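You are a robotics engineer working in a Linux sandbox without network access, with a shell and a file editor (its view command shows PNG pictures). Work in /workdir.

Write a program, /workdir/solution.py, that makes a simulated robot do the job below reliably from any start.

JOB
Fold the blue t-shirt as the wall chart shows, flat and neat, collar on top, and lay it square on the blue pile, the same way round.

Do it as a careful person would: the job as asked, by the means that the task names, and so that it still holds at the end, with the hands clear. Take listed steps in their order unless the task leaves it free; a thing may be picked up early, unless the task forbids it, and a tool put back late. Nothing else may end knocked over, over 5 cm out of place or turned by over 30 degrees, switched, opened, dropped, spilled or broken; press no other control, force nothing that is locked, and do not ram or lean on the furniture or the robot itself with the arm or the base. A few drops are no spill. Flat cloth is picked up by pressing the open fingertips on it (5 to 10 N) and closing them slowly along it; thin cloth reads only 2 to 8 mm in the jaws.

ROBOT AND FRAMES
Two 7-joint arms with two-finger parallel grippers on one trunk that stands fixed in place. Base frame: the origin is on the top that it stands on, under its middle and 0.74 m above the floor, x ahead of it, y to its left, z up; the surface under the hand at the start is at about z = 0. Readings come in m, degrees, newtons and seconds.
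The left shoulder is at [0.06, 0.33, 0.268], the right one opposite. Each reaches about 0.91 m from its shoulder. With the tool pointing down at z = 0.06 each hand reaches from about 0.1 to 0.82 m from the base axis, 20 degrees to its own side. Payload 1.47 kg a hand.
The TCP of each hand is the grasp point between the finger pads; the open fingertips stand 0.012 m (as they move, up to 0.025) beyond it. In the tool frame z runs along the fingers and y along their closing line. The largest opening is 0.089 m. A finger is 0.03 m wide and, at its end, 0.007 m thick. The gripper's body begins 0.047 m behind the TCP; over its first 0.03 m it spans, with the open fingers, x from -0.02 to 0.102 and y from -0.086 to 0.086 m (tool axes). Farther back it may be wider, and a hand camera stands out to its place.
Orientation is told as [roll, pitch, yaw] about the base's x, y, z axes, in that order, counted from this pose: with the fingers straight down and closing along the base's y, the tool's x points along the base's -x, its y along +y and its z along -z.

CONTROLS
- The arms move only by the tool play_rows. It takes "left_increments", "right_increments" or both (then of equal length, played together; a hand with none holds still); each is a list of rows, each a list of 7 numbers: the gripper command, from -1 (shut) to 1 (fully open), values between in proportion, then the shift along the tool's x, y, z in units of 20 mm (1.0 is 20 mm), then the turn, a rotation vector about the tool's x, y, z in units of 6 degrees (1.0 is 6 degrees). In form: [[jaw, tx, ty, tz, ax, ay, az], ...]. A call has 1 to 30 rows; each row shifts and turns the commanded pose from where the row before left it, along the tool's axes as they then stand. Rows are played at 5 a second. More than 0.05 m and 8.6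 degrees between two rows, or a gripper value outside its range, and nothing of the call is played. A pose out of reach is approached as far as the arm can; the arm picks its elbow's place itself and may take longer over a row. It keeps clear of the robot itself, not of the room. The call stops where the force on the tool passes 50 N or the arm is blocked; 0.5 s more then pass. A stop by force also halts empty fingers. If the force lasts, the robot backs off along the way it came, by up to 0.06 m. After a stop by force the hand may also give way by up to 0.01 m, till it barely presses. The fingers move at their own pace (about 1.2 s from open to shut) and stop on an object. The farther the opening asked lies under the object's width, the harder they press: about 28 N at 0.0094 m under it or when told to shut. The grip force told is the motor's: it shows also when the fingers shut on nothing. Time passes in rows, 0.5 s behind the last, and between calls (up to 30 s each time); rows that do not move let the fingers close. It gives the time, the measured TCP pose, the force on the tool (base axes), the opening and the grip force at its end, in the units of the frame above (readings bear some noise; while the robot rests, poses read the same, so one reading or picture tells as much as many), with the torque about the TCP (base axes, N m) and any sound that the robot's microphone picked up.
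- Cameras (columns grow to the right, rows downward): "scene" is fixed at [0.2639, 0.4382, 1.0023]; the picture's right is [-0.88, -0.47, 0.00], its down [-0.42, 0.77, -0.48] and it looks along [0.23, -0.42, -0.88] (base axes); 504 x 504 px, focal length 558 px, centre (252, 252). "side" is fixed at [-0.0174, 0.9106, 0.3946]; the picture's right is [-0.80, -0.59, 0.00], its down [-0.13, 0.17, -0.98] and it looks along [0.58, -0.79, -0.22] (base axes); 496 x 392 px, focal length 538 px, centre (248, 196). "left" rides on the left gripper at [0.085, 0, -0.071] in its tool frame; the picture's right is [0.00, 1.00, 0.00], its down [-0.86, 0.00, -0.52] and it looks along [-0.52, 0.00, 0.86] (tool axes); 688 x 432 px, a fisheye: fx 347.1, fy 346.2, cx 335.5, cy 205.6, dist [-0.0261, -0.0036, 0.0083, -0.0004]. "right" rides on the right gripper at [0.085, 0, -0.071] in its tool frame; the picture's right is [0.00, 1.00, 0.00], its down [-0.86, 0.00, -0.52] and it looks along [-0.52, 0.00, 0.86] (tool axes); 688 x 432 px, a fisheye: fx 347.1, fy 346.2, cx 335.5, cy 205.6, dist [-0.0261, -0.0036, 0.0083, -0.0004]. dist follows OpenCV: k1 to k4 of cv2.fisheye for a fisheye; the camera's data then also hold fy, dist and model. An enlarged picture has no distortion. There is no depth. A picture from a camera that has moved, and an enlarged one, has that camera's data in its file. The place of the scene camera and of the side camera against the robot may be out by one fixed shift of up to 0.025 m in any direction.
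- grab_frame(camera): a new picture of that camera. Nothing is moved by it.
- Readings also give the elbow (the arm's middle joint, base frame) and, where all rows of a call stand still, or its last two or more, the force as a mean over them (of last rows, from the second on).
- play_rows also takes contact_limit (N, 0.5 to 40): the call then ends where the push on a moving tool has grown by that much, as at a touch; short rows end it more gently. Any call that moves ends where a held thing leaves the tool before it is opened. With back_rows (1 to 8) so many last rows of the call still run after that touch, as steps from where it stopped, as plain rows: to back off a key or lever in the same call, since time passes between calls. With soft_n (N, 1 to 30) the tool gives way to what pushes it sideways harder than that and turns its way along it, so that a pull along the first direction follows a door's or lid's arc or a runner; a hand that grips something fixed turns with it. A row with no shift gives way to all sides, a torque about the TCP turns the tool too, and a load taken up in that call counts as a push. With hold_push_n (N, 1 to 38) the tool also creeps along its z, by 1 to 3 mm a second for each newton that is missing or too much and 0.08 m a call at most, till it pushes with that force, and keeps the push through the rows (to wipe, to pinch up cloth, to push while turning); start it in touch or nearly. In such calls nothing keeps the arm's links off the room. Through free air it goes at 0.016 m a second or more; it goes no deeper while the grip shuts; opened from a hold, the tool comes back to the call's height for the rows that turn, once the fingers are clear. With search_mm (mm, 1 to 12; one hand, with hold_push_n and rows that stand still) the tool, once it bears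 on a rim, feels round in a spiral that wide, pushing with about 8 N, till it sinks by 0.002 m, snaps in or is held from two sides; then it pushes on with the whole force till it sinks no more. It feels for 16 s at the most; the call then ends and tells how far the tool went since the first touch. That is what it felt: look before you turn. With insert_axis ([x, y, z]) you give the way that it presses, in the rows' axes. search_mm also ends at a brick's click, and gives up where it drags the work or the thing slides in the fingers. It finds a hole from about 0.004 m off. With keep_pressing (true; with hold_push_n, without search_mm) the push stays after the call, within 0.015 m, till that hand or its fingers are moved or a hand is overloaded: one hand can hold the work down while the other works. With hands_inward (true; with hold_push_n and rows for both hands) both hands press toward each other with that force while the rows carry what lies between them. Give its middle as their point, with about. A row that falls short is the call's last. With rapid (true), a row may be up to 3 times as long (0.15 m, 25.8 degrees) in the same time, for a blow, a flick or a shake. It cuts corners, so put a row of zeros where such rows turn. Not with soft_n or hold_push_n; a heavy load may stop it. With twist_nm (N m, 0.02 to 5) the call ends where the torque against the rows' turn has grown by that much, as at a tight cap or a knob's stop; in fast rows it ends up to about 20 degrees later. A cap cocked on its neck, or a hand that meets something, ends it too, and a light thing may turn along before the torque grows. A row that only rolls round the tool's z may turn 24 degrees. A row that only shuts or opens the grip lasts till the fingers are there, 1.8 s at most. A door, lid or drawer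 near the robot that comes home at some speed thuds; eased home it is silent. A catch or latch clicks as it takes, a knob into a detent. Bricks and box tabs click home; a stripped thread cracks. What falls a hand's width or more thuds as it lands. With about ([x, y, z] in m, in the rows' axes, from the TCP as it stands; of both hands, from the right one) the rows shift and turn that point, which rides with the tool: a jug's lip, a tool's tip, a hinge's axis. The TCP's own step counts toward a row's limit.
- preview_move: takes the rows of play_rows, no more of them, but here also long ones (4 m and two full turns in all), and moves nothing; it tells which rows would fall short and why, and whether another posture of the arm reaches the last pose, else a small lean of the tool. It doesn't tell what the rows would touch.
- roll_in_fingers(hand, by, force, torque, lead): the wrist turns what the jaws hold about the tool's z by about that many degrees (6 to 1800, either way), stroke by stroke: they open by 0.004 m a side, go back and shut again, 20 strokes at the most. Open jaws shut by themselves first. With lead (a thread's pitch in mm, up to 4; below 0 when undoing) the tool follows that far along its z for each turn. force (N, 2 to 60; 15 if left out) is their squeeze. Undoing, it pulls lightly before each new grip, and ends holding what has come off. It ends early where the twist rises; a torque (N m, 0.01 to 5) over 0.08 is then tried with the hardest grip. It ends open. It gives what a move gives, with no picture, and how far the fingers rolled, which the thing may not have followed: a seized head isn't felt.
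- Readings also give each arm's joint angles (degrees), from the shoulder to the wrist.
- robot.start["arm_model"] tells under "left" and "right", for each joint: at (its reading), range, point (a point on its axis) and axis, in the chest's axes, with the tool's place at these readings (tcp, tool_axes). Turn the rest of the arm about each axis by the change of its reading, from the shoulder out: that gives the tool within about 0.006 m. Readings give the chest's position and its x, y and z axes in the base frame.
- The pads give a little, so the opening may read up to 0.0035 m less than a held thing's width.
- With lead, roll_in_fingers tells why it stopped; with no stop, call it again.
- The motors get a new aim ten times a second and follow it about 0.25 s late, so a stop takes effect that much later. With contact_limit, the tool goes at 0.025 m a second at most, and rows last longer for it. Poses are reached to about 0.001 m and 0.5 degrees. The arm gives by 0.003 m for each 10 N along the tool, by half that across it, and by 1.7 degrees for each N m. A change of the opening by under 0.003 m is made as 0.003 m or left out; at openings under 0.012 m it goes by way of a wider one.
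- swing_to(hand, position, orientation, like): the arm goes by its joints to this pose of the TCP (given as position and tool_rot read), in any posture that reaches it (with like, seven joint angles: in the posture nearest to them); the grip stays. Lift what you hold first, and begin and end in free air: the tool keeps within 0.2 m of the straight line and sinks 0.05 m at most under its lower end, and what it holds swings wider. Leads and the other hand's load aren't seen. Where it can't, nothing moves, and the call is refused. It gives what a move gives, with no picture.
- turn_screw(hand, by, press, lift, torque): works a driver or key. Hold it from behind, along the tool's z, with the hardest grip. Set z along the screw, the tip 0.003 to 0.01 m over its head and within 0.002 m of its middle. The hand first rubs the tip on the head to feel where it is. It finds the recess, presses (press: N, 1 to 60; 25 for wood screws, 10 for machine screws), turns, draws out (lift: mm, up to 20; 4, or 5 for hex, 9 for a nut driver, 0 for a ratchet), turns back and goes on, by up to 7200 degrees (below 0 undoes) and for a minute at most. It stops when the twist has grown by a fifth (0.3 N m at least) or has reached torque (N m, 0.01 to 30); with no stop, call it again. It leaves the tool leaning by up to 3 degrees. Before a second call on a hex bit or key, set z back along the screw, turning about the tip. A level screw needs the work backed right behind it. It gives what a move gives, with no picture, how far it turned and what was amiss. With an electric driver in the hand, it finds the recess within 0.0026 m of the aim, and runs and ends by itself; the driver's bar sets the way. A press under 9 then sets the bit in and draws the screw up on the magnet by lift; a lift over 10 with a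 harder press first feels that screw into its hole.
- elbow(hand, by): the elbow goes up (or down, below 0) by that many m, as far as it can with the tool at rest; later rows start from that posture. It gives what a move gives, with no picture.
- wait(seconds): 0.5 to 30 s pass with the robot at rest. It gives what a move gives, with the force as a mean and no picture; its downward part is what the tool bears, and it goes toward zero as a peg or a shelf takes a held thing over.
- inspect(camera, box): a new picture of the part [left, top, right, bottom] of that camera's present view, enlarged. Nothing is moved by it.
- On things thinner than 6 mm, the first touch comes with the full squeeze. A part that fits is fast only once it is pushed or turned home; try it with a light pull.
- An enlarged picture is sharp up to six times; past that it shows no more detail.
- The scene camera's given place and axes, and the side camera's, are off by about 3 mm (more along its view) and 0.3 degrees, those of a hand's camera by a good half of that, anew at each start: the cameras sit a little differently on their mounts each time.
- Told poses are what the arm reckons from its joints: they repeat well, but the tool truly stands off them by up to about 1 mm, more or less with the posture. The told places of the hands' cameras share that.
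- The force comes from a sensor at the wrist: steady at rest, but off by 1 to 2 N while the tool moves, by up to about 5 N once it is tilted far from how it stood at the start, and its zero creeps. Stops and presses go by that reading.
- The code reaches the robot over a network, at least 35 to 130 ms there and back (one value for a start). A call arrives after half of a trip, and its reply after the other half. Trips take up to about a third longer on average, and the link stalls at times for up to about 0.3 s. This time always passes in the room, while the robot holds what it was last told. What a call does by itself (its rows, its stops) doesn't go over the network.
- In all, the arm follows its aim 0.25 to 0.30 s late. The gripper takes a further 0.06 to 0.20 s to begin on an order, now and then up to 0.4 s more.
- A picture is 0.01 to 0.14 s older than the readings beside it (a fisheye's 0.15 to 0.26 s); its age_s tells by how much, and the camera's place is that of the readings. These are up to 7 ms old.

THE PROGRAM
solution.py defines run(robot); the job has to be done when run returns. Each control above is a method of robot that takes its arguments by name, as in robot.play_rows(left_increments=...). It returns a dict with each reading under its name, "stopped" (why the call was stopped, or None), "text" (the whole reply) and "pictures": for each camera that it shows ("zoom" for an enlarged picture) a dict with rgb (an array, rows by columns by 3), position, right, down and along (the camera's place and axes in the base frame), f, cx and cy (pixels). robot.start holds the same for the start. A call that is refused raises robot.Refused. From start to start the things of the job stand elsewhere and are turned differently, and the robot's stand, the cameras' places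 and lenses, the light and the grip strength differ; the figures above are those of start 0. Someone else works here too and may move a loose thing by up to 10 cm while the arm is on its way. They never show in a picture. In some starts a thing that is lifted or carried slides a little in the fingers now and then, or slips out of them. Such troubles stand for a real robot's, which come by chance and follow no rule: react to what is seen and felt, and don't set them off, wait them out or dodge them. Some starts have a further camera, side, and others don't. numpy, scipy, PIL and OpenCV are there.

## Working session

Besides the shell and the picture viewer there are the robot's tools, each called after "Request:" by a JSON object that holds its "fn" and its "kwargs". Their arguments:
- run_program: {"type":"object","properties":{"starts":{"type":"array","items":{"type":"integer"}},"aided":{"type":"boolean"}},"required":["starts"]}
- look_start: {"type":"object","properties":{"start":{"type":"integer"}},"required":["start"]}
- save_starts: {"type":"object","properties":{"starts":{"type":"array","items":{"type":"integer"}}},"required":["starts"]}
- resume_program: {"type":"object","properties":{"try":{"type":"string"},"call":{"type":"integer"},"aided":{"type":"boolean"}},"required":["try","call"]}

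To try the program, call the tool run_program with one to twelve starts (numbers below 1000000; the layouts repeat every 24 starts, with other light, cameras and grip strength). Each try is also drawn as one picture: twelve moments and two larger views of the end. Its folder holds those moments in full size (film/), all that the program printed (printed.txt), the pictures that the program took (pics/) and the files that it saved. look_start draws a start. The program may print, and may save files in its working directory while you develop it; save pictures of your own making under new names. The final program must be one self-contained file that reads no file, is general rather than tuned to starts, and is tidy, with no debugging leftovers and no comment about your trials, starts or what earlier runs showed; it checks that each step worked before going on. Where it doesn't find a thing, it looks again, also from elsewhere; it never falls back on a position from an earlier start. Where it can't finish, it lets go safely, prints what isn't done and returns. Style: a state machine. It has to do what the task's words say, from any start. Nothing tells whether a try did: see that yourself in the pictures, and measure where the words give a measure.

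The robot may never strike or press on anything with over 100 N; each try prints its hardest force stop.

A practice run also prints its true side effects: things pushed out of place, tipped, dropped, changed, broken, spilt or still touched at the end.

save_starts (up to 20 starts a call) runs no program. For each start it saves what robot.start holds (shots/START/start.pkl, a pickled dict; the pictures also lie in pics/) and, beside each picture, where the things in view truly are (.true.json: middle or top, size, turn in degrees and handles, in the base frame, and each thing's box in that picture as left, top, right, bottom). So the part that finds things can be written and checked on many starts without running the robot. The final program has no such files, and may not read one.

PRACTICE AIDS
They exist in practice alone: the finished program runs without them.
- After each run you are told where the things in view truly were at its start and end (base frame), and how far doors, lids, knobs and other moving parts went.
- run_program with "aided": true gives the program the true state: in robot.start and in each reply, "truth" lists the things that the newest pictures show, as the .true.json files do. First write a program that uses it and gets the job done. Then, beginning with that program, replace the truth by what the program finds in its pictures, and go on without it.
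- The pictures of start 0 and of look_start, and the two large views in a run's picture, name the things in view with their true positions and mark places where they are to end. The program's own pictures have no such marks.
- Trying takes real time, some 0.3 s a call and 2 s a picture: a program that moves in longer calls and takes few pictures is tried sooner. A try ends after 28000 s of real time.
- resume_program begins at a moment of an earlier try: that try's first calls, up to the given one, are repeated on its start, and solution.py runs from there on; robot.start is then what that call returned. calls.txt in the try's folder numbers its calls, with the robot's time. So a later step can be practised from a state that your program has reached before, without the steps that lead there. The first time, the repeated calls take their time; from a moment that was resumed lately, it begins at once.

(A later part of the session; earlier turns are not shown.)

```bash
cd /workdir; cat lib/job4.py
```

```text
MOST_STEPS = 20
EYE_HEIGHT = 0.56
VANTAGES = (("left", (0.34, 0.18)), ("right", (0.34, -0.18)), ("left", (0.45, 0.35)), ("right", (0.5, -0.05)))
CLOTH_HEIGHTS = (0.01, 0.006, 0.006, 0.003)
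CREASES = np.array([0.089, 0.086])


class Job:
    """A state machine: each state is a method that does one step and returns the next state."""

    def __init__(self, robot):
        self.arms = Arms(robot)
        self.room = self.table = self.pile = None
        self.expected = None
        self.released = []
        self.done = [None, None]
        self.scores = []
        self.folds = ALL_FOLDS

    # Looking

    def pictures(self, hand, over):
        """Two pictures, ahead and down, from one point high above the table, and that point."""
        eye = np.array([*over, EYE_HEIGHT])
        if self.room is not None:
            near = length(GRID - SHOULDER[hand][:2])[..., 0] < 0.46
            spots = GRID[near & (self.room.from_tall > 0.13) & (GRID[..., 0] > 0.28) & (SIDE[hand] * GRID[..., 1] > 0.03)]
            if len(spots):
                eye[:2] = spots[np.argmin(length(spots - eye[:2]))]
        self.arms.rest()
        pictures = []
        for lean in (36, 8):
            self.arms.move({hand: [*(eye - tool_axes(0, (lean, 0)) @ CAMERA_ON_HAND), 0, lean, 0]}, rest=1)
            pictures.append(self.arms.picture(hand))
        self.arms.rest()
        return pictures, np.array(pictures[-1]["position"])

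    def follow_pile(self, pictures):
        self.pile = find_pile(View(pictures, PILE_TOP - 0.002), self.pile)
        if np.linalg.norm(self.pile[:2] - self.table.pile[:2]) > 0.025:
            log("PILE MOVED", self.table.pile, self.pile)  #DEV
            self.table = Table(self.room, self.pile)

    def look(self, over):
        """Find the pile and the shirt, from above the place over or else from elsewhere."""
        for hand, spot in (("left", over), *VANTAGES[1:]):
            pictures, eye = self.pictures(hand, spot)
            if self.done[-1] != "pile":
                self.follow_pile(pictures)
            self.view, self.hidden = View(pictures, CLOTH_HEIGHTS[len(self.folds)]), shadow_of(self.pile, eye)
            found = pieces(ndimage.binary_opening(self.view.cloth & ~self.hidden & (self.room.from_tall > -0.03)))
            if found and area(found[0]) > 0.004:
                break
        else:
            found = [filled(placed(rectangle(FOLDED - 0.04), self.pile))]
        self.shirt = Outline(found[0])
        self.note()  #DEV

    def note(self):  #DEV
        T = [t for t in self.arms.now.get('truth', []) if t['name'] == 'blue t-shirt']  #DEV
        log("LOOK", self.arms.n, "pile", self.pile, "area", round(self.shirt.area, 4), *([T[0]['own_corners'], T[0]['neck'], T[0]['lies_open'], T[0]['top_z']] if T else []))  #DEV

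    def tip(self, pose, way, low=-1.0, high=1.0):
        """The point of the rim that stands out farthest this way in the frame pose, among those with x from low to high."""
        rim = local(self.shirt.pts, pose)
        return rim[np.argmax(rim @ unit(way) - ((rim[:, 0] < low) | (rim[:, 0] > high)))]

    def edge(self, pose, point, way):
        """Where the cloth ends on the line through point along way, in the frame pose."""
        off = local(self.shirt.pts, pose) - point
        return point + np.multiply(way, (off @ way)[np.argmax(off @ way - 10 * np.maximum(np.abs(off @ turned(way, 90)) - 0.004, 0))])

    def flank(self, pose, side, low, high):
        """How far the cloth reaches to one side, at every centimetre from low to high."""
        return np.array([side * self.edge(pose, (u, 0), (0, side))[1] for u in np.arange(low, high, 0.01)])

    def inward(self, point):
        return unit(GRID[self.shirt.mask & (length(GRID - point)[..., 0] < 0.035)].mean(0) - point)

    def box(self, turn):
        """The cloth's upright box, headed about as turn: the pose of the middle of its near end, and its length and width."""
        turn += (cv2.minAreaRect(self.shirt.pts.astype(np.float32))[2] - turn + 45) % 90 - 45
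        low, high = np.percentile(local(self.shirt.pts, [0, 0, turn]), [1, 99], axis=0)
        pose = np.array([*turned([low[0], 0], turn), turn])
        left, right = (np.median(self.flank(pose, side, 0.02, max(high[0] - low[0] - 0.05, 0.03))) for side in (1, -1))
        return np.array([*placed((0, (left - right) / 2), pose), turn]), np.array([high[0] - low[0], left + right])

    def on_pile(self, point):
        return bool(np.all(np.abs(local(point, self.pile)) < FOLDED / 2))

    # Choosing and doing

    def choose(self, options, least=-0.5):
        """The best of the options (score, paths, ...) that the arms can carry out, or None."""
        for option in sorted(options, key=lambda option: -option[0])[:16]:
            if option[0] > least and self.arms.can(option[1]):
                return option
        return None

    def choose_way(self, ways):
        option = self.choose([(spare, paths) for paths, spare in ways], -0.008)
        log("   way", np.round(most(ways), 3), option and (np.round(option[0], 3), *[np.round(q[[0, -1], 3:]).tolist() for q in option[1].values()]))  #DEV
        return option and option[1]

    def step(self, name):
        if len(self.done) > MOST_STEPS:
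            raise Unfinished("the shirt does not lie neatly folded on the pile after many attempts")
        self.done.append(name)

    def transfer(self, paths, legs, way, wipe, gap=0.024):
        """Take the cloth, carry it through the legs (stages, ease, step) of the paths and let go; tells whether it stayed in the hands."""
        self.arms.take(paths)
        for stages, ease, step in legs:
            self.arms.carry(paths, stages, ease=ease, step=step)
        del self.room.barred[:1]
        self.released = [q[-1, :2] for q in paths.values()]
        return self.arms.let_go(paths, way, wipe, gap)

    def lay(self, paths, frame):
        self.folds = ALL_FOLDS
        self.transfer(paths, [(slice(2, 4), 5, 0.045), (slice(4, None), 3, 0.04)], -toward(frame[2]), 0.02 * (len(paths) - 1))
        self.look(placed((0.2, 0), frame))

    def check(self):
        """The state that tests the shirt, by the folds made so far."""
        return self.judge if self.folds == ALL_FOLDS else self.check_folds if self.folds else self.check_packet

    def prospect(self, poses, folds):
        return np.maximum(self.table.worth(poses, folds), self.table.after_draw(poses, folds))

    # States: finding the shirt and getting it flat

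    def survey(self):
        """Map the table with both hand cameras and find the pile and the shirt."""
        bare, blue = np.zeros((2, *CELLS), bool)
        for count, (hand, spot) in enumerate(VANTAGES):
            pictures, eye = self.pictures(hand, spot)
            view = View(pictures)
            bare |= view.bare
            blue |= view.cloth & grown(view.bare & (length(GRID - eye[:2])[..., 0] < 0.33), 0.12)
            self.room = Room(bare, blue)
            self.pile = find_pile(View(pictures, PILE_TOP - 0.002), self.pile)
            if count and self.pile is not None:
                break
        else:
            raise Unfinished("no blue pile was found, so the shirt was left as it lay")
        self.table = Table(self.room, self.pile)
        self.look(VANTAGES[0][1])
        return self.judge

    def judge(self):
        """Tell from the outline how the shirt lies, and what it needs next."""
        self.folds = ALL_FOLDS
        fits = self.shirt.find(SHIRT) if self.shirt.area > 0.065 else []
        score, self.pose = fits[0] if fits else (0.0, None)
        self.scores.append((self.done[-1], score))
        if score < 0.245:
            span = length(self.shirt.pts[::4, None] - self.shirt.pts[::4]).max()
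            log("JUDGE unknown", fits[:1], round(span, 3))  #DEV
            return self.spread if self.done[-1] == "string" and (span > 0.44 or self.done[-2] == "string") else self.string_out
        ink = local(GRID[self.shirt.mask & (self.view.gold | self.view.red)], self.pose)
        on_chest = np.all(np.abs(ink - WORD - [0.015, 0]) < [0.055, 0.06], 1).sum()
        self.face_up = bool(on_chest > 40 and on_chest > 0.7 * len(ink))
        self.sure = len(ink) > 40 or score > 0.68
        if not self.sure and self.expected is not None and abs(wrap(self.expected[0][2] - self.pose[2])) < 45:
            self.face_up, self.sure = self.expected[1], True
        self.hems = {side: self.tip(self.pose, (-1, side)) for side in (1, -1)}
        self.sleeves = {side: self.tip(self.pose, (0.2, side), low=0.22) for side in (1, -1)}
        self.hem_miss = {side: np.linalg.norm(self.hems[side] - HEM * [1, side]) for side in (1, -1)}
        match, (u, v) = self.shirt.match(SHIRT, self.pose, 0.012), SHIRT.pts.T
        parts = [match[part].mean() for part in (u < 0.004, (u < 0.23) & (v > 0.15), (u < 0.23) & (v < -0.15), u > 0.405)]
        reach = min(abs(self.sleeves[side][1]) for side in (1, -1))
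        tries = sum(name in ("hem", "berth") for name in self.done[-4:-1])
        log("JUDGE", round(score, 2), self.pose, "up" if self.face_up else "down", self.sure, len(ink), "parts", np.round(parts, 2), "hems", *self.hems.values(), "sleeves", *self.sleeves.values())  #DEV
        flat = min(parts) > 0.7 - 0.08 * tries and max(self.hem_miss.values()) < 0.035 and reach > (0.175 if tries < 2 else 0.15)
        if flat and not self.face_up:
            shortfall = self.table.berths[ALL_FOLDS][1][0] - self.prospect(self.pose, ALL_FOLDS)
            log("   shortfall", round(shortfall, 3))  #DEV
            if shortfall < 0.025 or self.done[-1] in ("berth", "draw"):
                return self.fold_side
        return self.relay

    def string_out(self):
        """Lift the shirt by one tip and lay it out in a line, so that another tip comes to lie at the far end."""
        rim, mask = self.shirt.pts, self.shirt.mask
        sharp = 1 - ndimage.gaussian_filter(mask.astype(np.float32), 0.014 / CELL)[cell(rim)]
        sharp += 0.6 * length(rim - self.shirt.middle)[:, 0] - 0.3 * (distance_to(self.hidden)[cell(rim)] < 0.04) - 0.3 * (self.room.from_tall[cell(rim)] < 0.07)
        if self.released:
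            sharp += 4 * np.min([length(rim - point)[:, 0] for point in self.released], 0)
        self.step("string")
        stages = lay_stages(0.5, 0.01)
        shape = [(0, -0.03), (0.25, -0.08), (0.5, -0.05), (0.5, 0.05), (0.25, 0.08), (0, 0.03)]
        spots = {hand: self.table.spots(shape, -SIDE[hand] * np.arange(30, 151, 10.0), [(hand, stages[0, :2], 0.7), (hand, (0, 0), 0.74)]) for hand in HANDS}
        for _ in range(8):
            tip = rim[np.argmax(sharp)]
            inward = self.inward(tip)
            point = tip + 0.02 * inward
            pinch = pinch_at(point, (0, 0), PILE_TOP + 0.04) if self.on_pile(point) else pinch_at(point, inward, 0.005)
            first = np.array([*pinch, [*self.shirt.middle, 0.28]])
            options = []
            for hand, (frames, fit) in spots.items():
                p = np.concatenate([np.broadcast_to(first, (len(frames), 3, 3)), in_frames(frames, stages)], 1)
                bearing = bearing_of(hand, p, np.zeros(p.shape[:-1] + (2,)))
                turn = heading(inward) + 90 + (bearing - bearing[:, 1:2]) * (np.arange(6) > 1)
                again = graspable(self.room, np.c_[frames[:, :2] + 0.24 * toward(frames[:, 2]), frames[:, 2] + 90], (0, SIDE[hand] * 0.23), 0.0)
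                for paths, spare in lone_paths(self.room, hand, p, turn, sides=ANY_SIDE):
                    score = overall(spare, fit, again) - 3e-5 * np.abs(np.abs(frames[:, 2]) - 90) + 0.002 * SIDE[hand]
                    options += [(score[k], {hand: paths[hand][k]}, frames[k]) for k in np.argsort(-score)[[0, len(score) // 8]]]
            if option := self.choose(options):
                break
            sharp[length(rim - tip)[:, 0] < 0.05] -= 10
        else:
            raise Unfinished("no hand can reach the shirt")
        _, paths, frame = option
        log("STRING", *paths, tip, frame, round(option[0], 3))  #DEV
        self.expected = None
        self.lay(paths, frame)
        return self.judge

    def can_take(self, ends, inward):
        left, right = (np.array(pinch_at(end, way)) for end, way in zip(ends, inward))
        return most(pair_paths(self.room, left, right, np.full(2, line_of(heading(ends[0] - ends[1]))), sides=ANY_SIDE)) > 0.003

    def lay_spots(self, shape, half, side):
        """Frames in which cloth of this shape can be laid from two points 2 * half apart, and its room in them."""
        ends = ((lay_stages(shape[:, 0].max())[0, 0], 0.8), (0, 0.82))
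        reached = [(hand, (x, side * SIDE[hand] * half), far) for hand in HANDS for x, far in ends]
        return self.table.spots(shape * [1, side], np.arange(0, 201, 10.0) - 90 * side, reached, keep=8)

    def lay_options(self, ends, inward, hang, side, frames, *wishes, crosswise=0.0):
        """Ways to lift the cloth by two ends and draw it down flat in one of the frames, the left hand on this side of its x.

        crosswise is the toll for each hand that shuts along the line between the hands.
        """
        half, middle, line = np.linalg.norm(ends[0] - ends[1]) / 2, ends.mean(0), line_of(heading(ends[0] - ends[1]))
        first = [[*middle, 0.003], [*middle, 0.003], [*(middle + 0.7 * (self.shirt.middle - middle)), 0.6 * hang]]
        middles = np.concatenate([np.broadcast_to(first, (len(frames), 3, 3)), in_frames(frames, lay_stages(hang))], 1)
        lines = line + (line_of(frames[:, 2:] + 90 * side) - line) * [0, 0, 0.3, 1, 1, 1]
        out = np.dstack([toward(lines) * half, 0 * lines])
        left, right = middles + out, middles - out
        for p, way in zip((left, right), inward):
            p[:, 0, :2] -= way * GAP / 2
        tail = self.room.from_loose[cell(in_frames(frames, [(hang + 0.06, y, 0) for y in (-0.15, 0, 0.15)]))].min(-1) + 0.015
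        options = []
        for paths, spare in pair_paths(self.room, left, right, lines, sides=ANY_SIDE):
            score = overall(spare, tail, *wishes) - 3e-5 * np.abs(lines[:, -1] - 90)
            score -= crosswise * sum(np.abs(np.sin(np.radians(q[:, 1, 3] - line))) for q in paths.values())
            options += [(score[k], {hand: q[k] for hand, q in paths.items()}, frames[k]) for k in np.argsort(-score)[[0, len(score) // 16]]]
        return sorted(options, key=lambda option: -option[0])[:5]

    def spread(self):
        """Lift the shirt by the two ends of the line that it lies in, and lay it down spread."""
        rim = self.shirt.pts[::2]
        tips = rim[list(np.unravel_index(np.argmax(length(rim[:, None] - rim)), (len(rim), len(rim))))]
        inward = np.array([self.inward(tip) for tip in tips])
        ends = tips + 0.02 * inward
        half = np.linalg.norm(tips[0] - tips[1]) / 2
        shape = np.array([(-0.02, -half), (0.31, -0.14), (0.31, 0.14), (-0.02, half)])
        options = [option for order in ([0, 1], [1, 0]) if self.can_take(ends[order], inward[order]) for side in (1, -1)
                   for option in self.lay_options(ends[order], inward[order], 0.31, side, *self.lay_spots(shape, half, side))]
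        if not (option := self.choose(options)):
            return self.string_out
        score, paths, frame = option
        log("RELAY spread", *ends, frame, round(score, 3))  #DEV
        self.step("spread")
        self.expected = None
        self.lay(paths, frame)
        return self.judge

    def grips(self):
        """The pairs of tips that the shirt could be lifted by, each with a cost: how doubtful they are as true corners."""
        sleeve_miss = {side: np.linalg.norm(self.sleeves[side] - SLEEVE * [1, side]) for side in (1, -1)}
        hem_span = np.linalg.norm(self.hems[1] - self.hems[-1])
        pairs = [(1.5 * sum(self.hem_miss.values()) - 0.07 + 0.1 * (not 0.28 < hem_span < 0.34), "hem", self.hems[1], self.hems[-1]),
                 (0.5 * sum(sleeve_miss.values()), "top", self.sleeves[1], self.sleeves[-1])]
        pairs += [(self.hem_miss[side] + 0.5 * sleeve_miss[side] + 0.02, "side", self.hems[side], self.sleeves[side]) for side in (1, -1)]
        recent = self.scores[-5:]
        vain = [name.replace("berth", "hem") for (_, before), (name, after) in zip(recent, recent[1:]) if name and after < min(before + 0.04, 0.6)]
        pairs = [(cost + 0.04 * (name == self.done[-1]) + 0.1 * vain.count(name), name, placed([a, b], self.pose)) for cost, name, a, b in pairs if np.linalg.norm(a - b) > 0.18]
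        return sorted(pairs, key=lambda pair: pair[0]) if len(vain) < 4 else []

    def relay(self):
        """Lift the shirt by the best pair of corners and lay it again, flatter, and at last face down in a berth."""
        berths, worth = self.table.berths[ALL_FOLDS]
        options = []
        for cost, name, tips in self.grips():
            if options and -cost < max(option[0] for option in options) - 0.03:
                break
            inward = np.array([self.inward(tip) for tip in tips])
            ends = tips + 0.024 * inward
            for order in ([0, 1], [1, 0]):
                if not self.can_take(ends[order], inward[order]):
                    continue
                hold = Hold(*local(ends[order], self.pose))
                shape = np.maximum(hold(shape_with(ALL_FOLDS) if name == "hem" else WHOLE), [-0.02, -1])
                for side in (1, -1):
                    face_up = self.face_up != (hold.sense * side < 0)
                    final = name == "hem" and not face_up and (hold.across[1] > 0) == self.face_up
                    if final:
                        frames, wishes = hold.frames(berths, side), [worth - worth[0] + 0.03] * 2
                    else:
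                        frames, fit = self.lay_spots(shape, np.linalg.norm(ends[0] - ends[1]) / 2, side)
                        corner = (0.017, (BODY - 0.017) * (1 if face_up else -1))
                        wishes = fit, np.maximum(graspable(self.room, hold.laid(frames, side), corner, BODY), -0.08)
                    toll = cost + 0.04 + (name == "hem" and not final) * (0.05 + 0.1 * self.done[-4:].count("hem"))
                    found = self.lay_options(ends[order], inward[order], shape[:, 0].max(), side, frames, *wishes, crosswise=0.015 * (name == "hem"))
                    log("   option", name, order[0], side, final, round(cost, 3), round(found[0][0] - toll, 3), found[0][2])  #DEV
                    options += [(score - toll, paths, frame, "berth" if final else name, (hold.laid(frame, side), face_up)) for score, paths, frame in found]
        if not (option := self.choose(options)):
            self.scores.clear()
            return self.string_out
        score, paths, frame, name, expected = option
        log("RELAY", name, paths["left"][1, :2], paths["right"][1, :2], frame, round(score, 3), "expect", expected, "turns", *[np.round(q[[0, -1], 3:]).tolist() for q in paths.values()])  #DEV
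        self.step(name)
        self.expected = expected if self.sure else None
        self.lay(paths, frame)
        return self.judge

    # States: folding

    def side_options(self, side):
        """Ways to take one side by hem and sleeve and to lay it over, so that the shirt gets the pile's width."""
        hem = self.tip(self.pose, (-0.5, side), high=0.06) * [1, side] + [0.017, -SIDE_BITE]
        sleeve = self.tip(self.pose, (0, side), 0.27, 0.35) * [1, side] - [0, SIDE_BITE + 0.004]
        creases = CREASES + 0.006
        if -side not in self.folds:
            made = [np.median(self.flank(self.pose, -side, low, low + 0.1)) for low in (0.02, 0.26)]
            creases = CREASES - 0.002 + np.clip(0.6 * (CREASES - made), -0.006, 0.006)
        for v in np.arange(sleeve[1], min(sleeve[1], 0.165) - 0.001, -0.01):
            ends = 2 * creases - [BODY - SIDE_BITE, min(sleeve[1], v + 0.02)] - 0.004
            ways = side_fold(self.room, self.pose, side, (hem, (sleeve[0], v)), ends)
            if most(ways) > 0.005:
                break
        onward = self.prospect(self.pose, without(self.folds, side))
        log("   side", side, hem, sleeve, round(v, 3), creases, np.round([most(ways), onward], 3))  #DEV
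        return [(spare + onward, paths, side) for paths, spare in ways if spare > -0.005]

    def fold_side(self):
        """Fold one side in with its sleeve."""
        option = self.choose([option for side in without(self.folds, HEM_FOLD) for option in self.side_options(side)], -np.inf)
        if not option:
            return self.draw
        _, paths, side = option
        log("FOLD side", side, round(option[0], 3), *[np.round(q[[0, -1], 3:]).tolist() for q in paths.values()])  #DEV
        self.step("fold")
        self.transfer(paths, [(slice(2, None), 2, 0.03)], toward(self.pose[2] - 90 * side), 0.025, gap=0.028)
        self.folds = without(self.folds, side)
        self.look(middle_of(self.pose))
        return self.check_folds

    def check_folds(self):
        """Find the partly folded shirt near its last pose; go on with it if the sides folded so far lie straight along their creases."""
        self.released, self.expected = [], None
        was = self.pose  #DEV
        open_sides = without(self.folds, HEM_FOLD)
        pattern = Pattern(shape_with(self.folds)[1:])
        fits = [self.shirt.settle(pattern, self.pose + [dx, dy, 0]) for dx in (-0.02, 0, 0.02) for dy in (-0.02, 0, 0.02)]
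        self.pose = max(fits, key=lambda fit: self.shirt.score(pattern, fit))
        if open_sides:
            self.pose = self.shirt.settle(pattern, self.pose, open_sides[0] * pattern.pts[:, 1] > 0.01 - CREASE)
        flanks = [self.flank(self.pose, side, 0.02, 0.385) for side in (1, -1) if side not in self.folds]
        size = self.box(self.pose[2])[1]
        log("CHECK", self.folds, self.pose, "moved", local(self.pose[:2], was), size, round(float(self.shirt.score(pattern, self.pose)), 2), *[np.round(f[::4] * 1000).astype(int) for f in flanks])  #DEV
        if np.abs(np.array(flanks) - CREASE).max() > 0.024 or size[0] < LENGTH - 0.04 or not open_sides and abs(size[1] - PACKET[1]) > 0.02:
            return self.judge
        return self.fold_side if open_sides else self.fold_hem

    def leading_edges(self):
        """The ways that the shirt can be drawn, each with two points on whose lines along that way it is taken."""
        wide = {side: BODY - 0.017 if side in self.folds else CREASE - (HEM_INSET if self.folds else PACKET_INSET) for side in (1, -1)}
        edges = [((-1, 0), [(0.3, wide[1]), (0.3, -wide[-1])])]
        if not self.folds:
            return edges + [((0, side), [(FOLD_AT + 0.17, 0), (FOLD_AT + 0.022, 0)]) for side in (1, -1)]
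        edges += [((1, 0), [(0.3, min(wide[1], 0.11)), (0.3, -min(wide[-1], 0.11))])]
        return edges + [((0, side), [(0.31 if side in self.folds else 0.35, 0), (0.02, 0)]) for side in (1, -1)]

    def draw(self):
        """Slide the shirt, by its leading edge, to where the next step can be made."""
        give_up = self.relay if self.folds == ALL_FOLDS else self.string_out
        if self.done[-3:] == ["draw"] * 3:
            return give_up
        shape, middle = shape_with(self.folds), np.array([LENGTH / 2, 0])
        pivot = (shape.min(0) + shape.max(0)) / 2 * [1, 0]
        far, aside, turn = (v.ravel() for v in np.meshgrid(np.arange(0.03, 0.25, 0.03), np.arange(-45, 46, 15.0), np.arange(-30, 31, 7.5)))
        options = []
        for way, points in self.leading_edges():
            shifts = far[:, None] * toward(heading(way) + aside)
            moves = shifts[:, None] + turned(shape - pivot, turn[:, None]) - (shape - pivot)
            targets = np.c_[placed(pivot + shifts - turned(pivot, turn), self.pose), self.pose[2] + turn]
            good = np.all(moves @ way > 0.5 * length(moves)[..., 0], 1) & (self.table.fit(shape, targets) > min(self.table.fit(shape, self.pose), 0) - 0.01)
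            if not good.any():
                continue
            grips = [self.edge(self.pose, point, way) - np.multiply(way, HEM_BITE) for point in points]
            toll = 0.02 * far + 1e-4 * (np.abs(turn) + np.abs(aside) / 3) + 0.005 * (way[0] > 0)
            worth = self.prospect(targets[good], self.folds) - toll[good]
            for paths, spare in draw_ways(self.room, self.pose, targets[good], grips, way):
                score = worth + 0.2 * np.minimum(spare, 0.02) - (spare < 0)
                options += [(score[k], {hand: q[k] for hand, q in paths.items()}, targets[good][k], way) for k in np.argsort(-score)[[0, len(score) // 8]]]
        if not (option := self.choose(options)):
            return give_up
        score, paths, target, way = option
        log("DRAW", way, self.pose, target, round(score, 3))  #DEV
        self.step("draw")
        self.transfer(paths, [(slice(2, None), 2, 0.025)], turned(way, target[2]), 0.022)
        self.pose, self.expected = target, (target, False)
        self.look(placed(pivot, target))
        return self.check()

    def fold_hem(self):
        """Fold the hem up to the collar."""
        pose, size = self.box(self.pose[2])
        starts = [self.edge(pose, (0, side * (np.median(self.flank(pose, side, 0.015, 0.06)) - HEM_INSET)), (-1, 0)) + [HEM_BITE, 0] for side in (1, -1)]
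        across = np.subtract(*(np.median(self.flank(pose, side, size[0] - 0.12, size[0] - 0.05)) for side in (1, -1))) / 2
        end = np.clip(2 * size[0] - LENGTH, size[0] - 0.012, size[0] + 0.003)
        if not (paths := self.choose_way(hem_fold(self.room, pose, starts, (end, across)))):
            return self.draw
        log("FOLD hem", size, *starts, round(end, 3), round(across, 3))  #DEV
        self.step("fold")
        self.transfer(paths, [(slice(2, None), 2, 0.035)], toward(pose[2]), 0.025, gap=0.02)
        self.pose, self.folds = pose, ()
        self.look(placed((FOLD_AT + PACKET[0] / 2, 0), pose))
        return self.check_packet

    def check_packet(self):
        """Find the folded shirt; go on with it if it is square and of the right size."""
        self.released, self.expected = [], None
        fold, self.size = self.box(self.pose[2])
        out = np.max(np.abs(local(self.shirt.pts, fold) - [self.size[0] / 2, 0]) - self.size / 2)
        fill = self.shirt.area / self.size.prod()
        log("PACKET", fold, "at", local(fold[:2], self.pose), self.size, "out", round(out, 3), "fill", round(fill, 3))  #DEV
        self.pose = np.array([*placed((-FOLD_AT, 0), fold), fold[2]])
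        if np.abs(self.size - PACKET).max() > 0.02 or out > 0.014 or fill < 0.88 or self.on_pile(self.shirt.middle):
            return self.judge
        return self.onto_pile

    def onto_pile(self):
        """Turn the folded shirt over onto the pile."""
        self.follow_pile(self.pictures("right", self.pile[:2])[0])
        starts = [self.edge(self.pose, (FOLD_AT, side * (self.size[1] / 2 - PACKET_INSET)), (-1, 0)) + [PACKET_BITE, 0] for side in (1, -1)]
        if not (paths := self.choose_way(turn_over(self.room, self.pose, self.pile, self.size, starts))):
            return self.draw
        log("TURN", self.pose, self.pile)  #DEV
        self.step("pile")
        if self.transfer(paths, [(slice(2, None), 4, 0.048)], -toward(self.pile[2]), 0.008, gap=0.022):
            return self.check_pile
        self.look(self.shirt.middle)
        return self.check_packet

    def check_pile(self):
        """Measure how the shirt lies on the pile; if it is off, take it down to fold it anew."""
        view = View(self.pictures("right", self.pile[:2])[0], PILE_TOP + 0.016)
        offs = [np.r_[local(pose[:2], self.pile) - PRINT_ON_PILE, wrap(pose[2] - self.pile[2])] for pose in prints(view)]
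        rim = local(Outline(pieces(view.cloth & (length(GRID - self.pile[:2])[..., 0] < 0.25))[0]).pts, self.pile)
        log("END", [t for t in self.arms.now.get('truth', []) if 't-shirt' in t['name']])  #DEV
        log("ONPILE", offs, rim.min(0), rim.max(0))  #DEV
        return None  #DEV
        if any(np.all(np.abs(off) < [0.02, 0.02, 7]) for off in offs) and np.max(np.abs(rim) - FOLDED / 2) < 0.02:
            return None
        self.look(self.pile[:2])
        return self.string_out

    def recover(self, faults):
        """Let go of whatever is held and look anew; the next step keeps clear of the grips that went wrong."""
        self.arms.let_go([hand for hand in HANDS if self.arms.gap[hand] < OPEN] or HANDS)
        self.room.barred += faults
        self.released = []
        self.look(self.shirt.middle)
        self.step("recover")
        return self.check()


def run(robot):
    job = Job(robot)
    state = job.survey
    try:
        while state:
            try:
                state = state()
            except Mishap as mishap:
                log("MISHAP", mishap)  #DEV
                state = job.recover(mishap.args)
    except Unfinished as reason:
        print("Not done:", reason)
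        log("UNFINISHED", reason)  #DEV
    except Exception: import traceback; log(traceback.format_exc()); raise  #DEV
```

```bash
cd /workdir; cat lib/head.py lib/arms.py lib/kin.py
```

```text
import sys, time  #DEV

import cv2
import numpy as np
from scipy import ndimage
from scipy.spatial.transform import Rotation as Rot
np.set_printoptions(precision=3, suppress=True, linewidth=200); T0 = time.time()  #DEV
def log(*a):  #DEV
    with open("log.txt", "a") as f: print(*a, file=f)  #DEV
def where(name):  #DEV
    f = sys._getframe(2); names = []  #DEV
    while f and f.f_code.co_name != "run" and len(names) < 4: names.append(f.f_code.co_name); f = f.f_back  #DEV
    return "/".join([n for n in names if n not in ("move", "must")][:2][::-1])  #DEV

HANDS = ("left", "right")
SIDE = {"left": 1.0, "right": -1.0}
SHOULDER = {hand: np.array([0.06, 0.33 * SIDE[hand], 0.268]) for hand in HANDS}
BASE_RADIUS, MAST_RADIUS = 0.066, 0.05
OPEN = 0.0888
TIP = 0.025
CAMERA_ON_HAND = np.array([0.085, 0.0, -0.071 - TIP])


def unit(v):
    return np.asarray(v, float) / max(np.linalg.norm(v), 1e-9)


def length(v):
    return np.linalg.norm(v, axis=-1, keepdims=True)


def heading(v):
    return float(np.degrees(np.arctan2(v[1], v[0])))


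def toward(deg):
    return np.stack([np.cos(np.radians(deg)), np.sin(np.radians(deg))], -1)


def wrap(deg):
    return (deg + 180.0) % 360.0 - 180.0


def tool_axes(turn, lean):
    return (Rot.from_rotvec([lean[1], -lean[0], 0.0], degrees=True) * Rot.from_euler("z", turn, degrees=True)).as_matrix() @ np.diag([1.0, -1.0, -1.0])


def project(camera, points):
    """Pixels of points in a hand camera's fisheye picture; far outside it for those out of sight."""
    q = (points - np.asarray(camera["position"])) @ np.array([camera["right"], camera["down"], camera["along"]], float).T
    r = np.hypot(q[..., 0], q[..., 1])
    angle = np.arctan2(r, q[..., 2])
    scale = angle * np.polyval([*camera["dist"][::-1], 1.0], angle**2) / np.maximum(r, 1e-9)
    scale = np.where(angle < 1.0, scale, 1e3)
    return np.stack([camera["cx"] + camera["f"] * q[..., 0] * scale, camera["cy"] + camera["fy"] * q[..., 1] * scale], -1)




class Mishap(Exception):
    """A move did not go as it should; the shirt has to be looked at anew. It tells the hands at fault and where they had landed."""


class Unfinished(Exception):
    """The job cannot be brought to its end."""


class Arms:
    """Both arms. A pose is x, y, z of the shut fingertips, turn (heading of the camera's side), lean toward x, lean toward y."""

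    def __init__(self, robot):
        self.robot = robot
        self.now = dict(robot.start)
        self.gap = {hand: OPEN for hand in HANDS}
        self.landings, self.at_fault = {}, []
        self.n = 0  #DEV

    def call(self, name, **arguments):
        reply = getattr(self.robot, name)(**arguments)
        self.now.update(reply)
        self.n += 1  #DEV
        if name not in ("grab_frame", "preview_move"): r = self.now; log(f"#{self.n} [{time.time()-T0:.0f}s t={r['time']:.1f}] {where(name)}", (reply.get('stopped') or '')[:90], *[f"| {h[0]} {self.pose(h)[:3]} {np.round(self.pose(h)[3:6]).astype(int)} F{r[h+'_wrist_force']} w{r[h+'_opening']*1000:.1f}" for h in HANDS])  #DEV
        return reply

    def picture(self, hand):
        return self.call("grab_frame", camera=hand)["pictures"][hand]

    def axes(self, hand):
        return Rot.from_euler("xyz", self.now[hand + "_tool_rot"], degrees=True).as_matrix() @ np.diag([-1.0, 1.0, -1.0])

    def pose(self, hand):
        R = self.axes(hand)
        p = self.now[hand + "_position"] + TIP * R[:, 2]
        lean = unit(R[:2, 2]) * np.degrees(np.arctan2(np.hypot(*R[:2, 2]), -R[2, 2]))
        turn = heading(leaned(R[:, 0], -lean))
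        rough = bearing_of(hand, p, lean) + SIDE[hand] * self.now[hand + "_joint angles"][6]
        return np.array([*p, rough + wrap(turn - rough), *lean])

    def holds(self, hand, thick=THIN):
        return thick < self.now[hand + "_opening"] < 0.02

    def rows(self, hand, poses, gaps):
        p, R = np.array(self.now[hand + "_position"]), self.axes(hand)
        rows = []
        for q, gap in zip(poses, gaps):
            Q = tool_axes(q[3], q[4:])
            tcp = q[:3] - TIP * Q[:, 2]
            rows.append([float(np.clip(2 * gap / OPEN - 1, -1, 1)), *(R.T @ (tcp - p) / 0.02).tolist(), *(Rot.from_matrix(R.T @ Q).as_rotvec(degrees=True) / 6).tolist()])
            p, R = tcp, Q
        return rows

    def can(self, paths):
        """Whether the arms can go from rest through these poses and lift off again."""
        rows = {hand + "_increments": self.rows(hand, [at_rest(hand, q[0]), q[0] + HOVER, *q, backed(q[-1]) + HOVER / 2], [0.03] * 30) for hand, q in paths.items()}
        try:
            text = self.call("preview_move", **rows)["text"]
        except self.robot.Refused:
            log("   preview refused", sys.exc_info()[1])  #DEV
            return True
        if "fall short" in text: log("   no:", text[:230].replace("\n", " "))  #DEV
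        return "fall short" not in text

    def move(self, ways, gap=None, step=0.045, ease=1, rest=0):
        """Take each hand through its poses, the hands keeping time, and tell whether they arrived.

        ease rounds the way off over so many rows. Where cloth slips from one hand, the move goes on.
        """
        ways = {hand: np.vstack([self.pose(hand), way]) for hand, way in ways.items()}
        legs = np.stack([np.diff(way, axis=0) for way in ways.values()])
        clock = np.r_[0, np.cumsum(np.maximum(length(legs[..., :3]) / step, length(legs[..., 3:]) / 8.0).max(0) + 1e-3)]
        ticks = np.linspace(0, clock[-1], int(np.ceil(clock[-1])) + 1)
        ticks = np.r_[[0] * (ease - 1), ticks[1:], [clock[-1]] * (ease - 1 + rest)]
        paths = {hand: np.stack([np.convolve(np.interp(ticks, clock, v), np.ones(ease) / ease, "valid") for v in way.T], -1) for hand, way in ways.items()}
        if gap is not None:
            self.gap.update({hand: gap for hand in ways})
        first = slips = 0
        self.at_fault = list(ways)
        while first <= len(ticks) - ease:
            part = {hand: path[first:first + 30] for hand, path in paths.items()}
            try:
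                stopped = self.call("play_rows", **{hand + "_increments": self.rows(hand, q, [self.gap[hand]] * 30) for hand, q in part.items()})["stopped"]
            except self.robot.Refused:
                log("   REFUSED", sys.exc_info()[1])  #DEV
                return False
            misses = {hand: length((q - self.pose(hand)) * [1, 1, 1, 0.002, 0.002, 0.002])[:, 0] for hand, q in part.items()}
            miss = np.max(list(misses.values()), 0)
            if miss[-1] > 0.006: log("   short", round(miss[-1], 4), [np.round(self.now[h + "_joint angles"]) for h in ways])  #DEV
            if stopped and "left the tool" in stopped and slips < 2:
                first, slips = first + int(np.argmin(miss)), slips + 1
            elif stopped or miss[-1] > 0.02:
                self.at_fault = [hand for hand in ways if f"({hand} hand)" in (stopped or "")] or [max(ways, key=lambda hand: misses[hand][-1])]
                return False
            else:
                first += 30
        return True

    def mishap(self, hands):
        return Mishap(*((hand, self.landings[hand]) for hand in hands))

    def must(self, ways, **how):
        if not self.move(ways, **how):
            raise self.mishap(self.at_fault)

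    def spin(self, turns):
        """Roll the hands about their fingers to these turns."""
        by = {hand: turn - self.pose(hand)[3] for hand, turn in turns.items()}
        count = int(np.ceil(max(map(abs, by.values())) / 23.0))
        if count > 1:
            self.call("play_rows", **{hand + "_increments": [[min(2 * self.gap[hand] / OPEN - 1, 1), 0, 0, 0, 0, 0, -angle / count / 6]] * count for hand, angle in by.items()})

    def rest(self):
        """Bring both hands to their resting poses, open, with the elbows up."""
        def away():
            return [hand for hand in HANDS if np.linalg.norm(self.pose(hand)[:3] - REST[hand]) > 0.01]

        if away() and not self.move({hand: at_rest(hand, self.pose(hand)) for hand in away()}, gap=OPEN):
            for hand in away() * 2:
                q = self.pose(hand)
                q[2] = max(q[2], 0.15)
                q[3] -= 0.2 * SIDE[hand] * self.now[hand + "_joint angles"][6]
                self.move({hand: q})
                self.move({hand: at_rest(hand, q)})
        for hand in HANDS:
            joints = self.now[hand + "_joint angles"]
            if hand in away() or max(abs(joints[2]), abs(joints[4])) > 80:
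                log("POSTURE", hand, joints)  #DEV
                self.untangle(hand)
        if away():
            raise Unfinished("an arm cannot get back to its resting pose")
        self.spin({hand: 0.0 for hand in HANDS})

    def untangle(self, hand):
        """Swing an arm into its usual posture, by way of a higher place if the straight way is shut."""
        for rise in (0.0, 0.12, 0.24):
            try:
                self.call("swing_to", hand=hand, position=(REST[hand] + [0, 0, TIP + rise]).tolist(), orientation=[0, 0, 180], like=EASY_POSTURE)
            except self.robot.Refused:
                log("   swing refused", sys.exc_info()[1])  #DEV
                continue
            if rise:
                self.move({hand: [*REST[hand], 0, 0, 0]})
            return

    def take(self, paths, thick=THIN):
        """Land the open fingers at the first pose of each path, press on the cloth, and shut them on the way to the second.

        A hand that then holds less than thick tries again, a little farther in.
        """
        self.landings = {hand: q[0] for hand, q in paths.items()}
        pinches = {hand: q[:2].copy() for hand, q in paths.items()}
        gap = max(GAP, *(2 * np.linalg.norm(q[1, :2] - q[0, :2]) for q in pinches.values()))
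        for q in pinches.values():
            q[0, 2] += abs(np.sin(np.radians(toward(q[0, 3] + 90) @ q[0, 4:]))) * gap / 2
        self.spin({hand: at_rest(hand, q[0])[3] for hand, q in pinches.items()})
        self.must({hand: [q[0] + HOVER, q[0] + HOVER / 4] for hand, q in pinches.items()}, gap=gap)
        aloft = max(q[1, 2] for q in pinches.values()) > PILE_TOP
        shares = np.r_[np.zeros(16 if aloft else 2), np.linspace(0, 1, 6)]
        for _ in range(2):
            self.must({hand: q[0] for hand, q in pinches.items()}, step=0.012)
            self.call("play_rows", hold_push_n=7.0, **{hand + "_increments": self.rows(hand, self.pose(hand) + shares[:, None] * (q[1] - q[0]), gap * (1 - shares))
                                                       for hand, q in pinches.items()})
            self.gap.update({hand: 0.0 for hand in pinches})
            pinches = {hand: q + [*0.009 * unit(q[1, :2] - q[0, :2]), 0, 0, 0, 0] for hand, q in pinches.items() if not self.holds(hand, thick)}
            if not pinches:
                return
            log("MISSED", *pinches)  #DEV
            self.must({hand: [self.pose(hand) + HOVER / 4, q[0] + HOVER / 4] for hand, q in pinches.items()}, gap=gap, step=0.012)
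        raise self.mishap(pinches)

    def let_go(self, hands, way=UPRIGHT, wipe=0.0, gap=0.024):
        """Open the fingers, wipe the edge that they held flat along way, and lift them off. Tells whether all still held cloth."""
        held = all(map(self.holds, hands))
        self.move({hand: self.pose(hand) + [*way * min(wipe, gap / 2), 0, 0, 0, 0] for hand in hands}, gap=gap)
        wiped = {hand: self.pose(hand) + [*way * max(wipe - gap / 2, 0), 0.15 * wipe, 0, 0, 0] for hand in hands}
        if not self.move({hand: [q, backed(q), backed(q) + HOVER / 2] for hand, q in wiped.items()}, step=0.03):
            for hand, q in wiped.items():
                self.move({hand: backed(q) + HOVER / 2}, step=0.03)
        if not held: log("LOST")  #DEV
        return held

    def carry(self, paths, stages=slice(2, None), **how):
        """Take the cloth through these stages of the paths; where that fails, bring it back to where it was taken."""
        if not self.move({hand: q[stages] for hand, q in paths.items()}, **how):
            mishap = self.mishap(self.at_fault)
            self.move({hand: q[1] + HOVER / 3 for hand, q in paths.items()}, ease=2, step=0.03)
            raise mishap


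def leaned(v, lean):
    """Vectors of an upright hand, once its fingers lean by lean (degrees toward x and y)."""
    w = np.radians(np.stack([lean[..., 1], -lean[..., 0], np.zeros_like(lean[..., 0])], -1))
    a = np.linalg.norm(w, axis=-1, keepdims=True)
    wv = np.cross(w, v)
    return v + wv * np.sinc(a / np.pi) + np.cross(w, wv) * np.sinc(a / (2 * np.pi)) ** 2 / 2


def wrist_of(hand, p, fingers):
    back = p - 0.275 * fingers
    out = back - SHOULDER[hand]
    across = out - fingers * np.sum(out * fingers, -1, keepdims=True)
    return back - 0.076 * across / (length(across) + 1e-9)


def bearing_of(hand, p, lean):
    """The heading of the arm, from its shoulder to the back of the hand."""
    out = p - 0.275 * leaned(DOWN, lean) - SHOULDER[hand]
    return np.degrees(np.arctan2(out[..., 1], out[..., 0]))


def stretch(hand, p, lean):
    """How far the wrist is from the shoulder."""
    return length(wrist_of(hand, p, leaned(DOWN, lean)) - SHOULDER[hand])[..., 0]


def lean_to_reach(hand, p, lean, way):
    """Add to lean, along the level directions way, as little as brings p within easy reach."""
    lean = np.array(np.broadcast_to(lean, p.shape[:-1] + (2,)), float)
    way = np.broadcast_to(way, lean.shape)
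    out = np.sum(way * (p - SHOULDER[hand])[..., :2], -1, keepdims=True)
    d = stretch(hand, p, lean)
    far, near = d > EASY_REACH[1], d < EASY_REACH[0]
    way = way * np.sign(out) * np.where(far, 2.0, -2.0)[..., None]
    for _ in range(25):
        todo = far | near
        if not todo.any():
            break
        lean[todo] += way[todo]
        d[todo] = stretch(hand, p[todo], lean[todo])
        far, near = far & (d > EASY_REACH[1]), near & (d < EASY_REACH[0])
    return lean


DOWN = np.array([0.0, 0.0, -1.0])
UPRIGHT = np.zeros(2)
HOVER = np.array([0, 0, 0.09, 0, 0, 0])
REST = {"left": np.array([0.27, 0.24, 0.38]), "right": np.array([0.30, -0.24, 0.38])}
EASY_POSTURE = [15, -35, 0, 125, 0, 90, 15]
EASY_REACH = (0.18, 0.62)
TWIST = 155.0
GAP, THIN = 0.04, 0.0012
AMPLE = 0.04
CAPS = (AMPLE, 0.025, 0.017, 0.015, 0.013, 0.011)
HAND_BALLS = np.array([(0, 0, -0.015), (0, 0.04, -0.09), (0, -0.04, -0.09), (0.085, 0, -0.1), (0, 0, -0.115), (0, 0, -0.19), (0, 0, -0.275)])
RADII = np.array([0.02, 0.035, 0.035, 0.03, 0.048, 0.04, 0.045, 0.048, 0.025, 0.025, 0.025, 0.025, 0.05, 0.05, 0.05], np.float32)
SLIM_RADII = np.array([0.01, 0.02, 0.02, 0.014, 0.032, 0.032, 0.045, 0.047])


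def balls(hand, q):
    """Middles of the balls that cover a hand at the poses q, then its arm. They have RADII, but SLIM_RADII toward the trunk."""
    p, lean = q[..., :3], q[..., 4:6]
    t = np.radians(q[..., 3])
    x, z = leaned(np.stack([np.cos(t), np.sin(t), 0 * t], -1), lean), leaned(DOWN, lean)
    wrist = wrist_of(hand, p, z)
    d = np.maximum(length(wrist - SHOULDER[hand]), 0.06)
    line = (wrist - SHOULDER[hand]) / d
    up = line * line[..., 2:] * -1 - DOWN
    along = (0.298**2 - 0.351**2 + d**2) / (2 * d)
    elbow = SHOULDER[hand] + line * along + up / (length(up) + 1e-9) * np.sqrt(np.maximum(0.298**2 - along**2, 0))
    y = np.cross(z, x)
    return np.stack([p + a * x + b * y + c * z for a, b, c in HAND_BALLS]
                    + [wrist + (elbow - wrist) * k / 5 for k in range(6)]
                    + [elbow + (SHOULDER[hand] - elbow) * k / 3 for k in (1, 2)], -2)


def at_rest(hand, q):
    """The hand's resting pose, with its wrist twisted as it is at the poses q."""
    turn = q[..., 3] - bearing_of(hand, q[..., :3], q[..., 4:]) + heading(REST[hand] - SHOULDER[hand])
    return np.r_[REST[hand], 0, 0, 0] + turn[..., None] * np.eye(6)[3]


def backed(q):
    """The pose q, drawn back along its fingers."""
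    return q - np.r_[0.04 * leaned(DOWN, q[4:]), 0, 0, 0]


def swept(hand, q):
    """The balls of an arm all along its way from rest, through the poses q and back."""
    first, last = q[..., :1, :], q[..., -1:, :]
    way = np.concatenate([at_rest(hand, first), first + HOVER, q, last + HOVER, at_rest(hand, last)], -2)
    legs = np.diff(way, axis=-2)
    return balls(hand, np.concatenate([way[..., :-1, :] + share * legs for share in (0, 1 / 3, 2 / 3)], -2)).astype(np.float32)


def apart(a, b):
    squares = np.sum(a * a, -1)[..., :, None] + np.sum(b * b, -1)[..., None, :] - 2 * a @ np.swapaxes(b, -1, -2)
    return (np.sqrt(np.abs(squares)) - RADII[:, None] - RADII).min((-3, -2, -1))


def from_robot(p):
    """How far points are from the arms' bases, the foot of the mast between them, and the mast, which leans back."""
    x, y, z = np.moveaxis(p, -1, 0)
    base = np.hypot(np.maximum(np.hypot(x - SHOULDER["left"][0], np.abs(y) - SHOULDER["left"][1]) - 0.082, 0), np.maximum(z - 0.32, 0))
    foot = np.hypot(np.maximum(np.hypot(x, y) - 0.062, 0), np.maximum(z - 0.125, 0))
    return np.minimum(np.minimum(base, foot), np.hypot(x + 0.22 * np.maximum(z - 0.1, 0), y) - 0.03)


def hand_path(room, hand, p, turn, lean):
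    """Poses of a hand through the places p (..., stage, 3), the room that they leave to spare, and the balls swept.

    The first two stages are a pinch. The open hand lands at the first, moved onto its closing line, and shuts on its way to the
    second, so that only the outer finger sweeps. There it leans only so that both fingertips stay at one height.
    """
    pinch, p = np.arange(p.shape[-2]) < 2, p.copy()
    ridge = toward(turn) + 0 * p[..., :2]
    closing = turned(ridge[..., 0, :], 90)
    sweep = p[..., 1, :2] - p[..., 0, :2]
    p[..., 0, :2] = p[..., 1, :2] - closing * np.clip(2 * np.sum(closing * sweep, -1, keepdims=True), -length(sweep), length(sweep))

    def allowed(more):
        return np.where(pinch[:, None], ridge * np.sum(more * ridge, -1, keepdims=True), more)

    lean = lean + allowed(room.shy[cell(p)])
    fingers = leaned(DOWN, lean)
    out, body = (p - 0.275 * fingers - SHOULDER[hand])[..., :2], p - 0.115 * fingers
    lean -= allowed(out / length(out) * np.clip((0.21 - length(out)) * 400, 0, 42))
    lean -= allowed(body[..., :2] / length(body[..., :2]) * np.clip((0.16 - length(body * [1, 1, 0.4])) * 400, 0, 28))
    lean = lean_to_reach(hand, p, lean, np.where(pinch[:, None], ridge, out / length(out)))
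    lean[..., 1, :] = lean[..., 0, :]
    d, tilt = stretch(hand, p, lean), length(lean)[..., 0]
    p = p - DOWN * 0.014 * np.abs(np.sin(np.radians(np.sum(lean * ridge, -1, keepdims=True))))
    bearing = bearing_of(hand, p, lean)
    twist = turn - bearing
    twist = twist - twist[..., :1] + wrap(twist[..., :1])
    q = np.concatenate([p, (np.clip(twist, -TWIST, TWIST) + bearing)[..., None], lean], -1)
    cover = swept(hand, q)
    spare = np.min([3 * (0.645 - d), 3 * (d - 0.15), (np.where(pinch, 42, 70) - tilt) * 0.001,
                    np.where(pinch, 0.01 * (TWIST - np.abs(twist)), 0.0005 * (TWIST + 60 - np.abs(twist))),
                    3 * (room.from_low[cell(p)] - 0.03) + (p[..., 2] > 0.04)], 0).min(-1)
    ends = cover[..., :len(SLIM_RADII), :]
    clear = np.minimum(room.from_tall[cell(ends)] - RADII[:len(SLIM_RADII)], from_robot(ends) - SLIM_RADII).min((-2, -1))
    clear = np.minimum(clear, length(ends[..., -2, :2] - SHOULDER[hand][:2]).min((-2, -1)) - 0.09)
    for barred_hand, pose in room.barred:
        clear -= 0.1 * (barred_hand == hand) * (length((q[..., 0, :4] - pose[:4]) * [1, 1, 0, 0.001])[..., 0] < 0.025)
    return q, np.minimum(np.minimum(spare, clear), AMPLE) - np.abs(twist).max(-1) * 1e-5, cover


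def lone_paths(room, hand, p, turn, lean=UPRIGHT, sides=(0, 180)):
    """Ways for one hand while the other rests, each as its poses and the room to spare."""
    other = HANDS[hand == "left"]
    idle = balls(other, np.r_[REST[other], 0, 0, 0]).astype(np.float32)
    ways = []
    for side in sides:
        q, spare, cover = hand_path(room, hand, p, turn + side, lean)
        ways.append(({hand: q}, np.minimum(np.minimum(spare, apart(cover, idle) - 0.01), CAPS[2 * (side % 180 > 0)]) + 0.01 * spare))
    return ways


def pair_paths(room, left, right, line, lean=UPRIGHT, sides=(0, 180)):
    """Ways for both hands, with line the heading from the right one to the left one, each as their poses and the room to spare."""
    ways = []
    for splay in (0, 14) if length(left - right).min() < 0.2 else (0,):
        lefts = [(side, *hand_path(room, "left", left, line + side, lean - splay * toward(line))) for side in sides]
        rights = [(side, *hand_path(room, "right", right, line + side, lean + splay * toward(line))) for side in sides]
        for l_side, l, l_spare, l_cover in lefts:
            for r_side, r, r_spare, r_cover in rights:
                spare = np.minimum(np.minimum(l_spare, r_spare), 2 * apart(l_cover, r_cover))
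                cap = CAPS[2 * (l_side % 180 > 0) + 2 * (r_side % 180 > 0) + (splay > 0)]
                ways.append(({"left": l, "right": r}, np.minimum(spare, cap) + 0.01 * (l_spare + r_spare)))
    return ways


def most(ways):
    return np.max([spare for _, spare in ways], 0)
```

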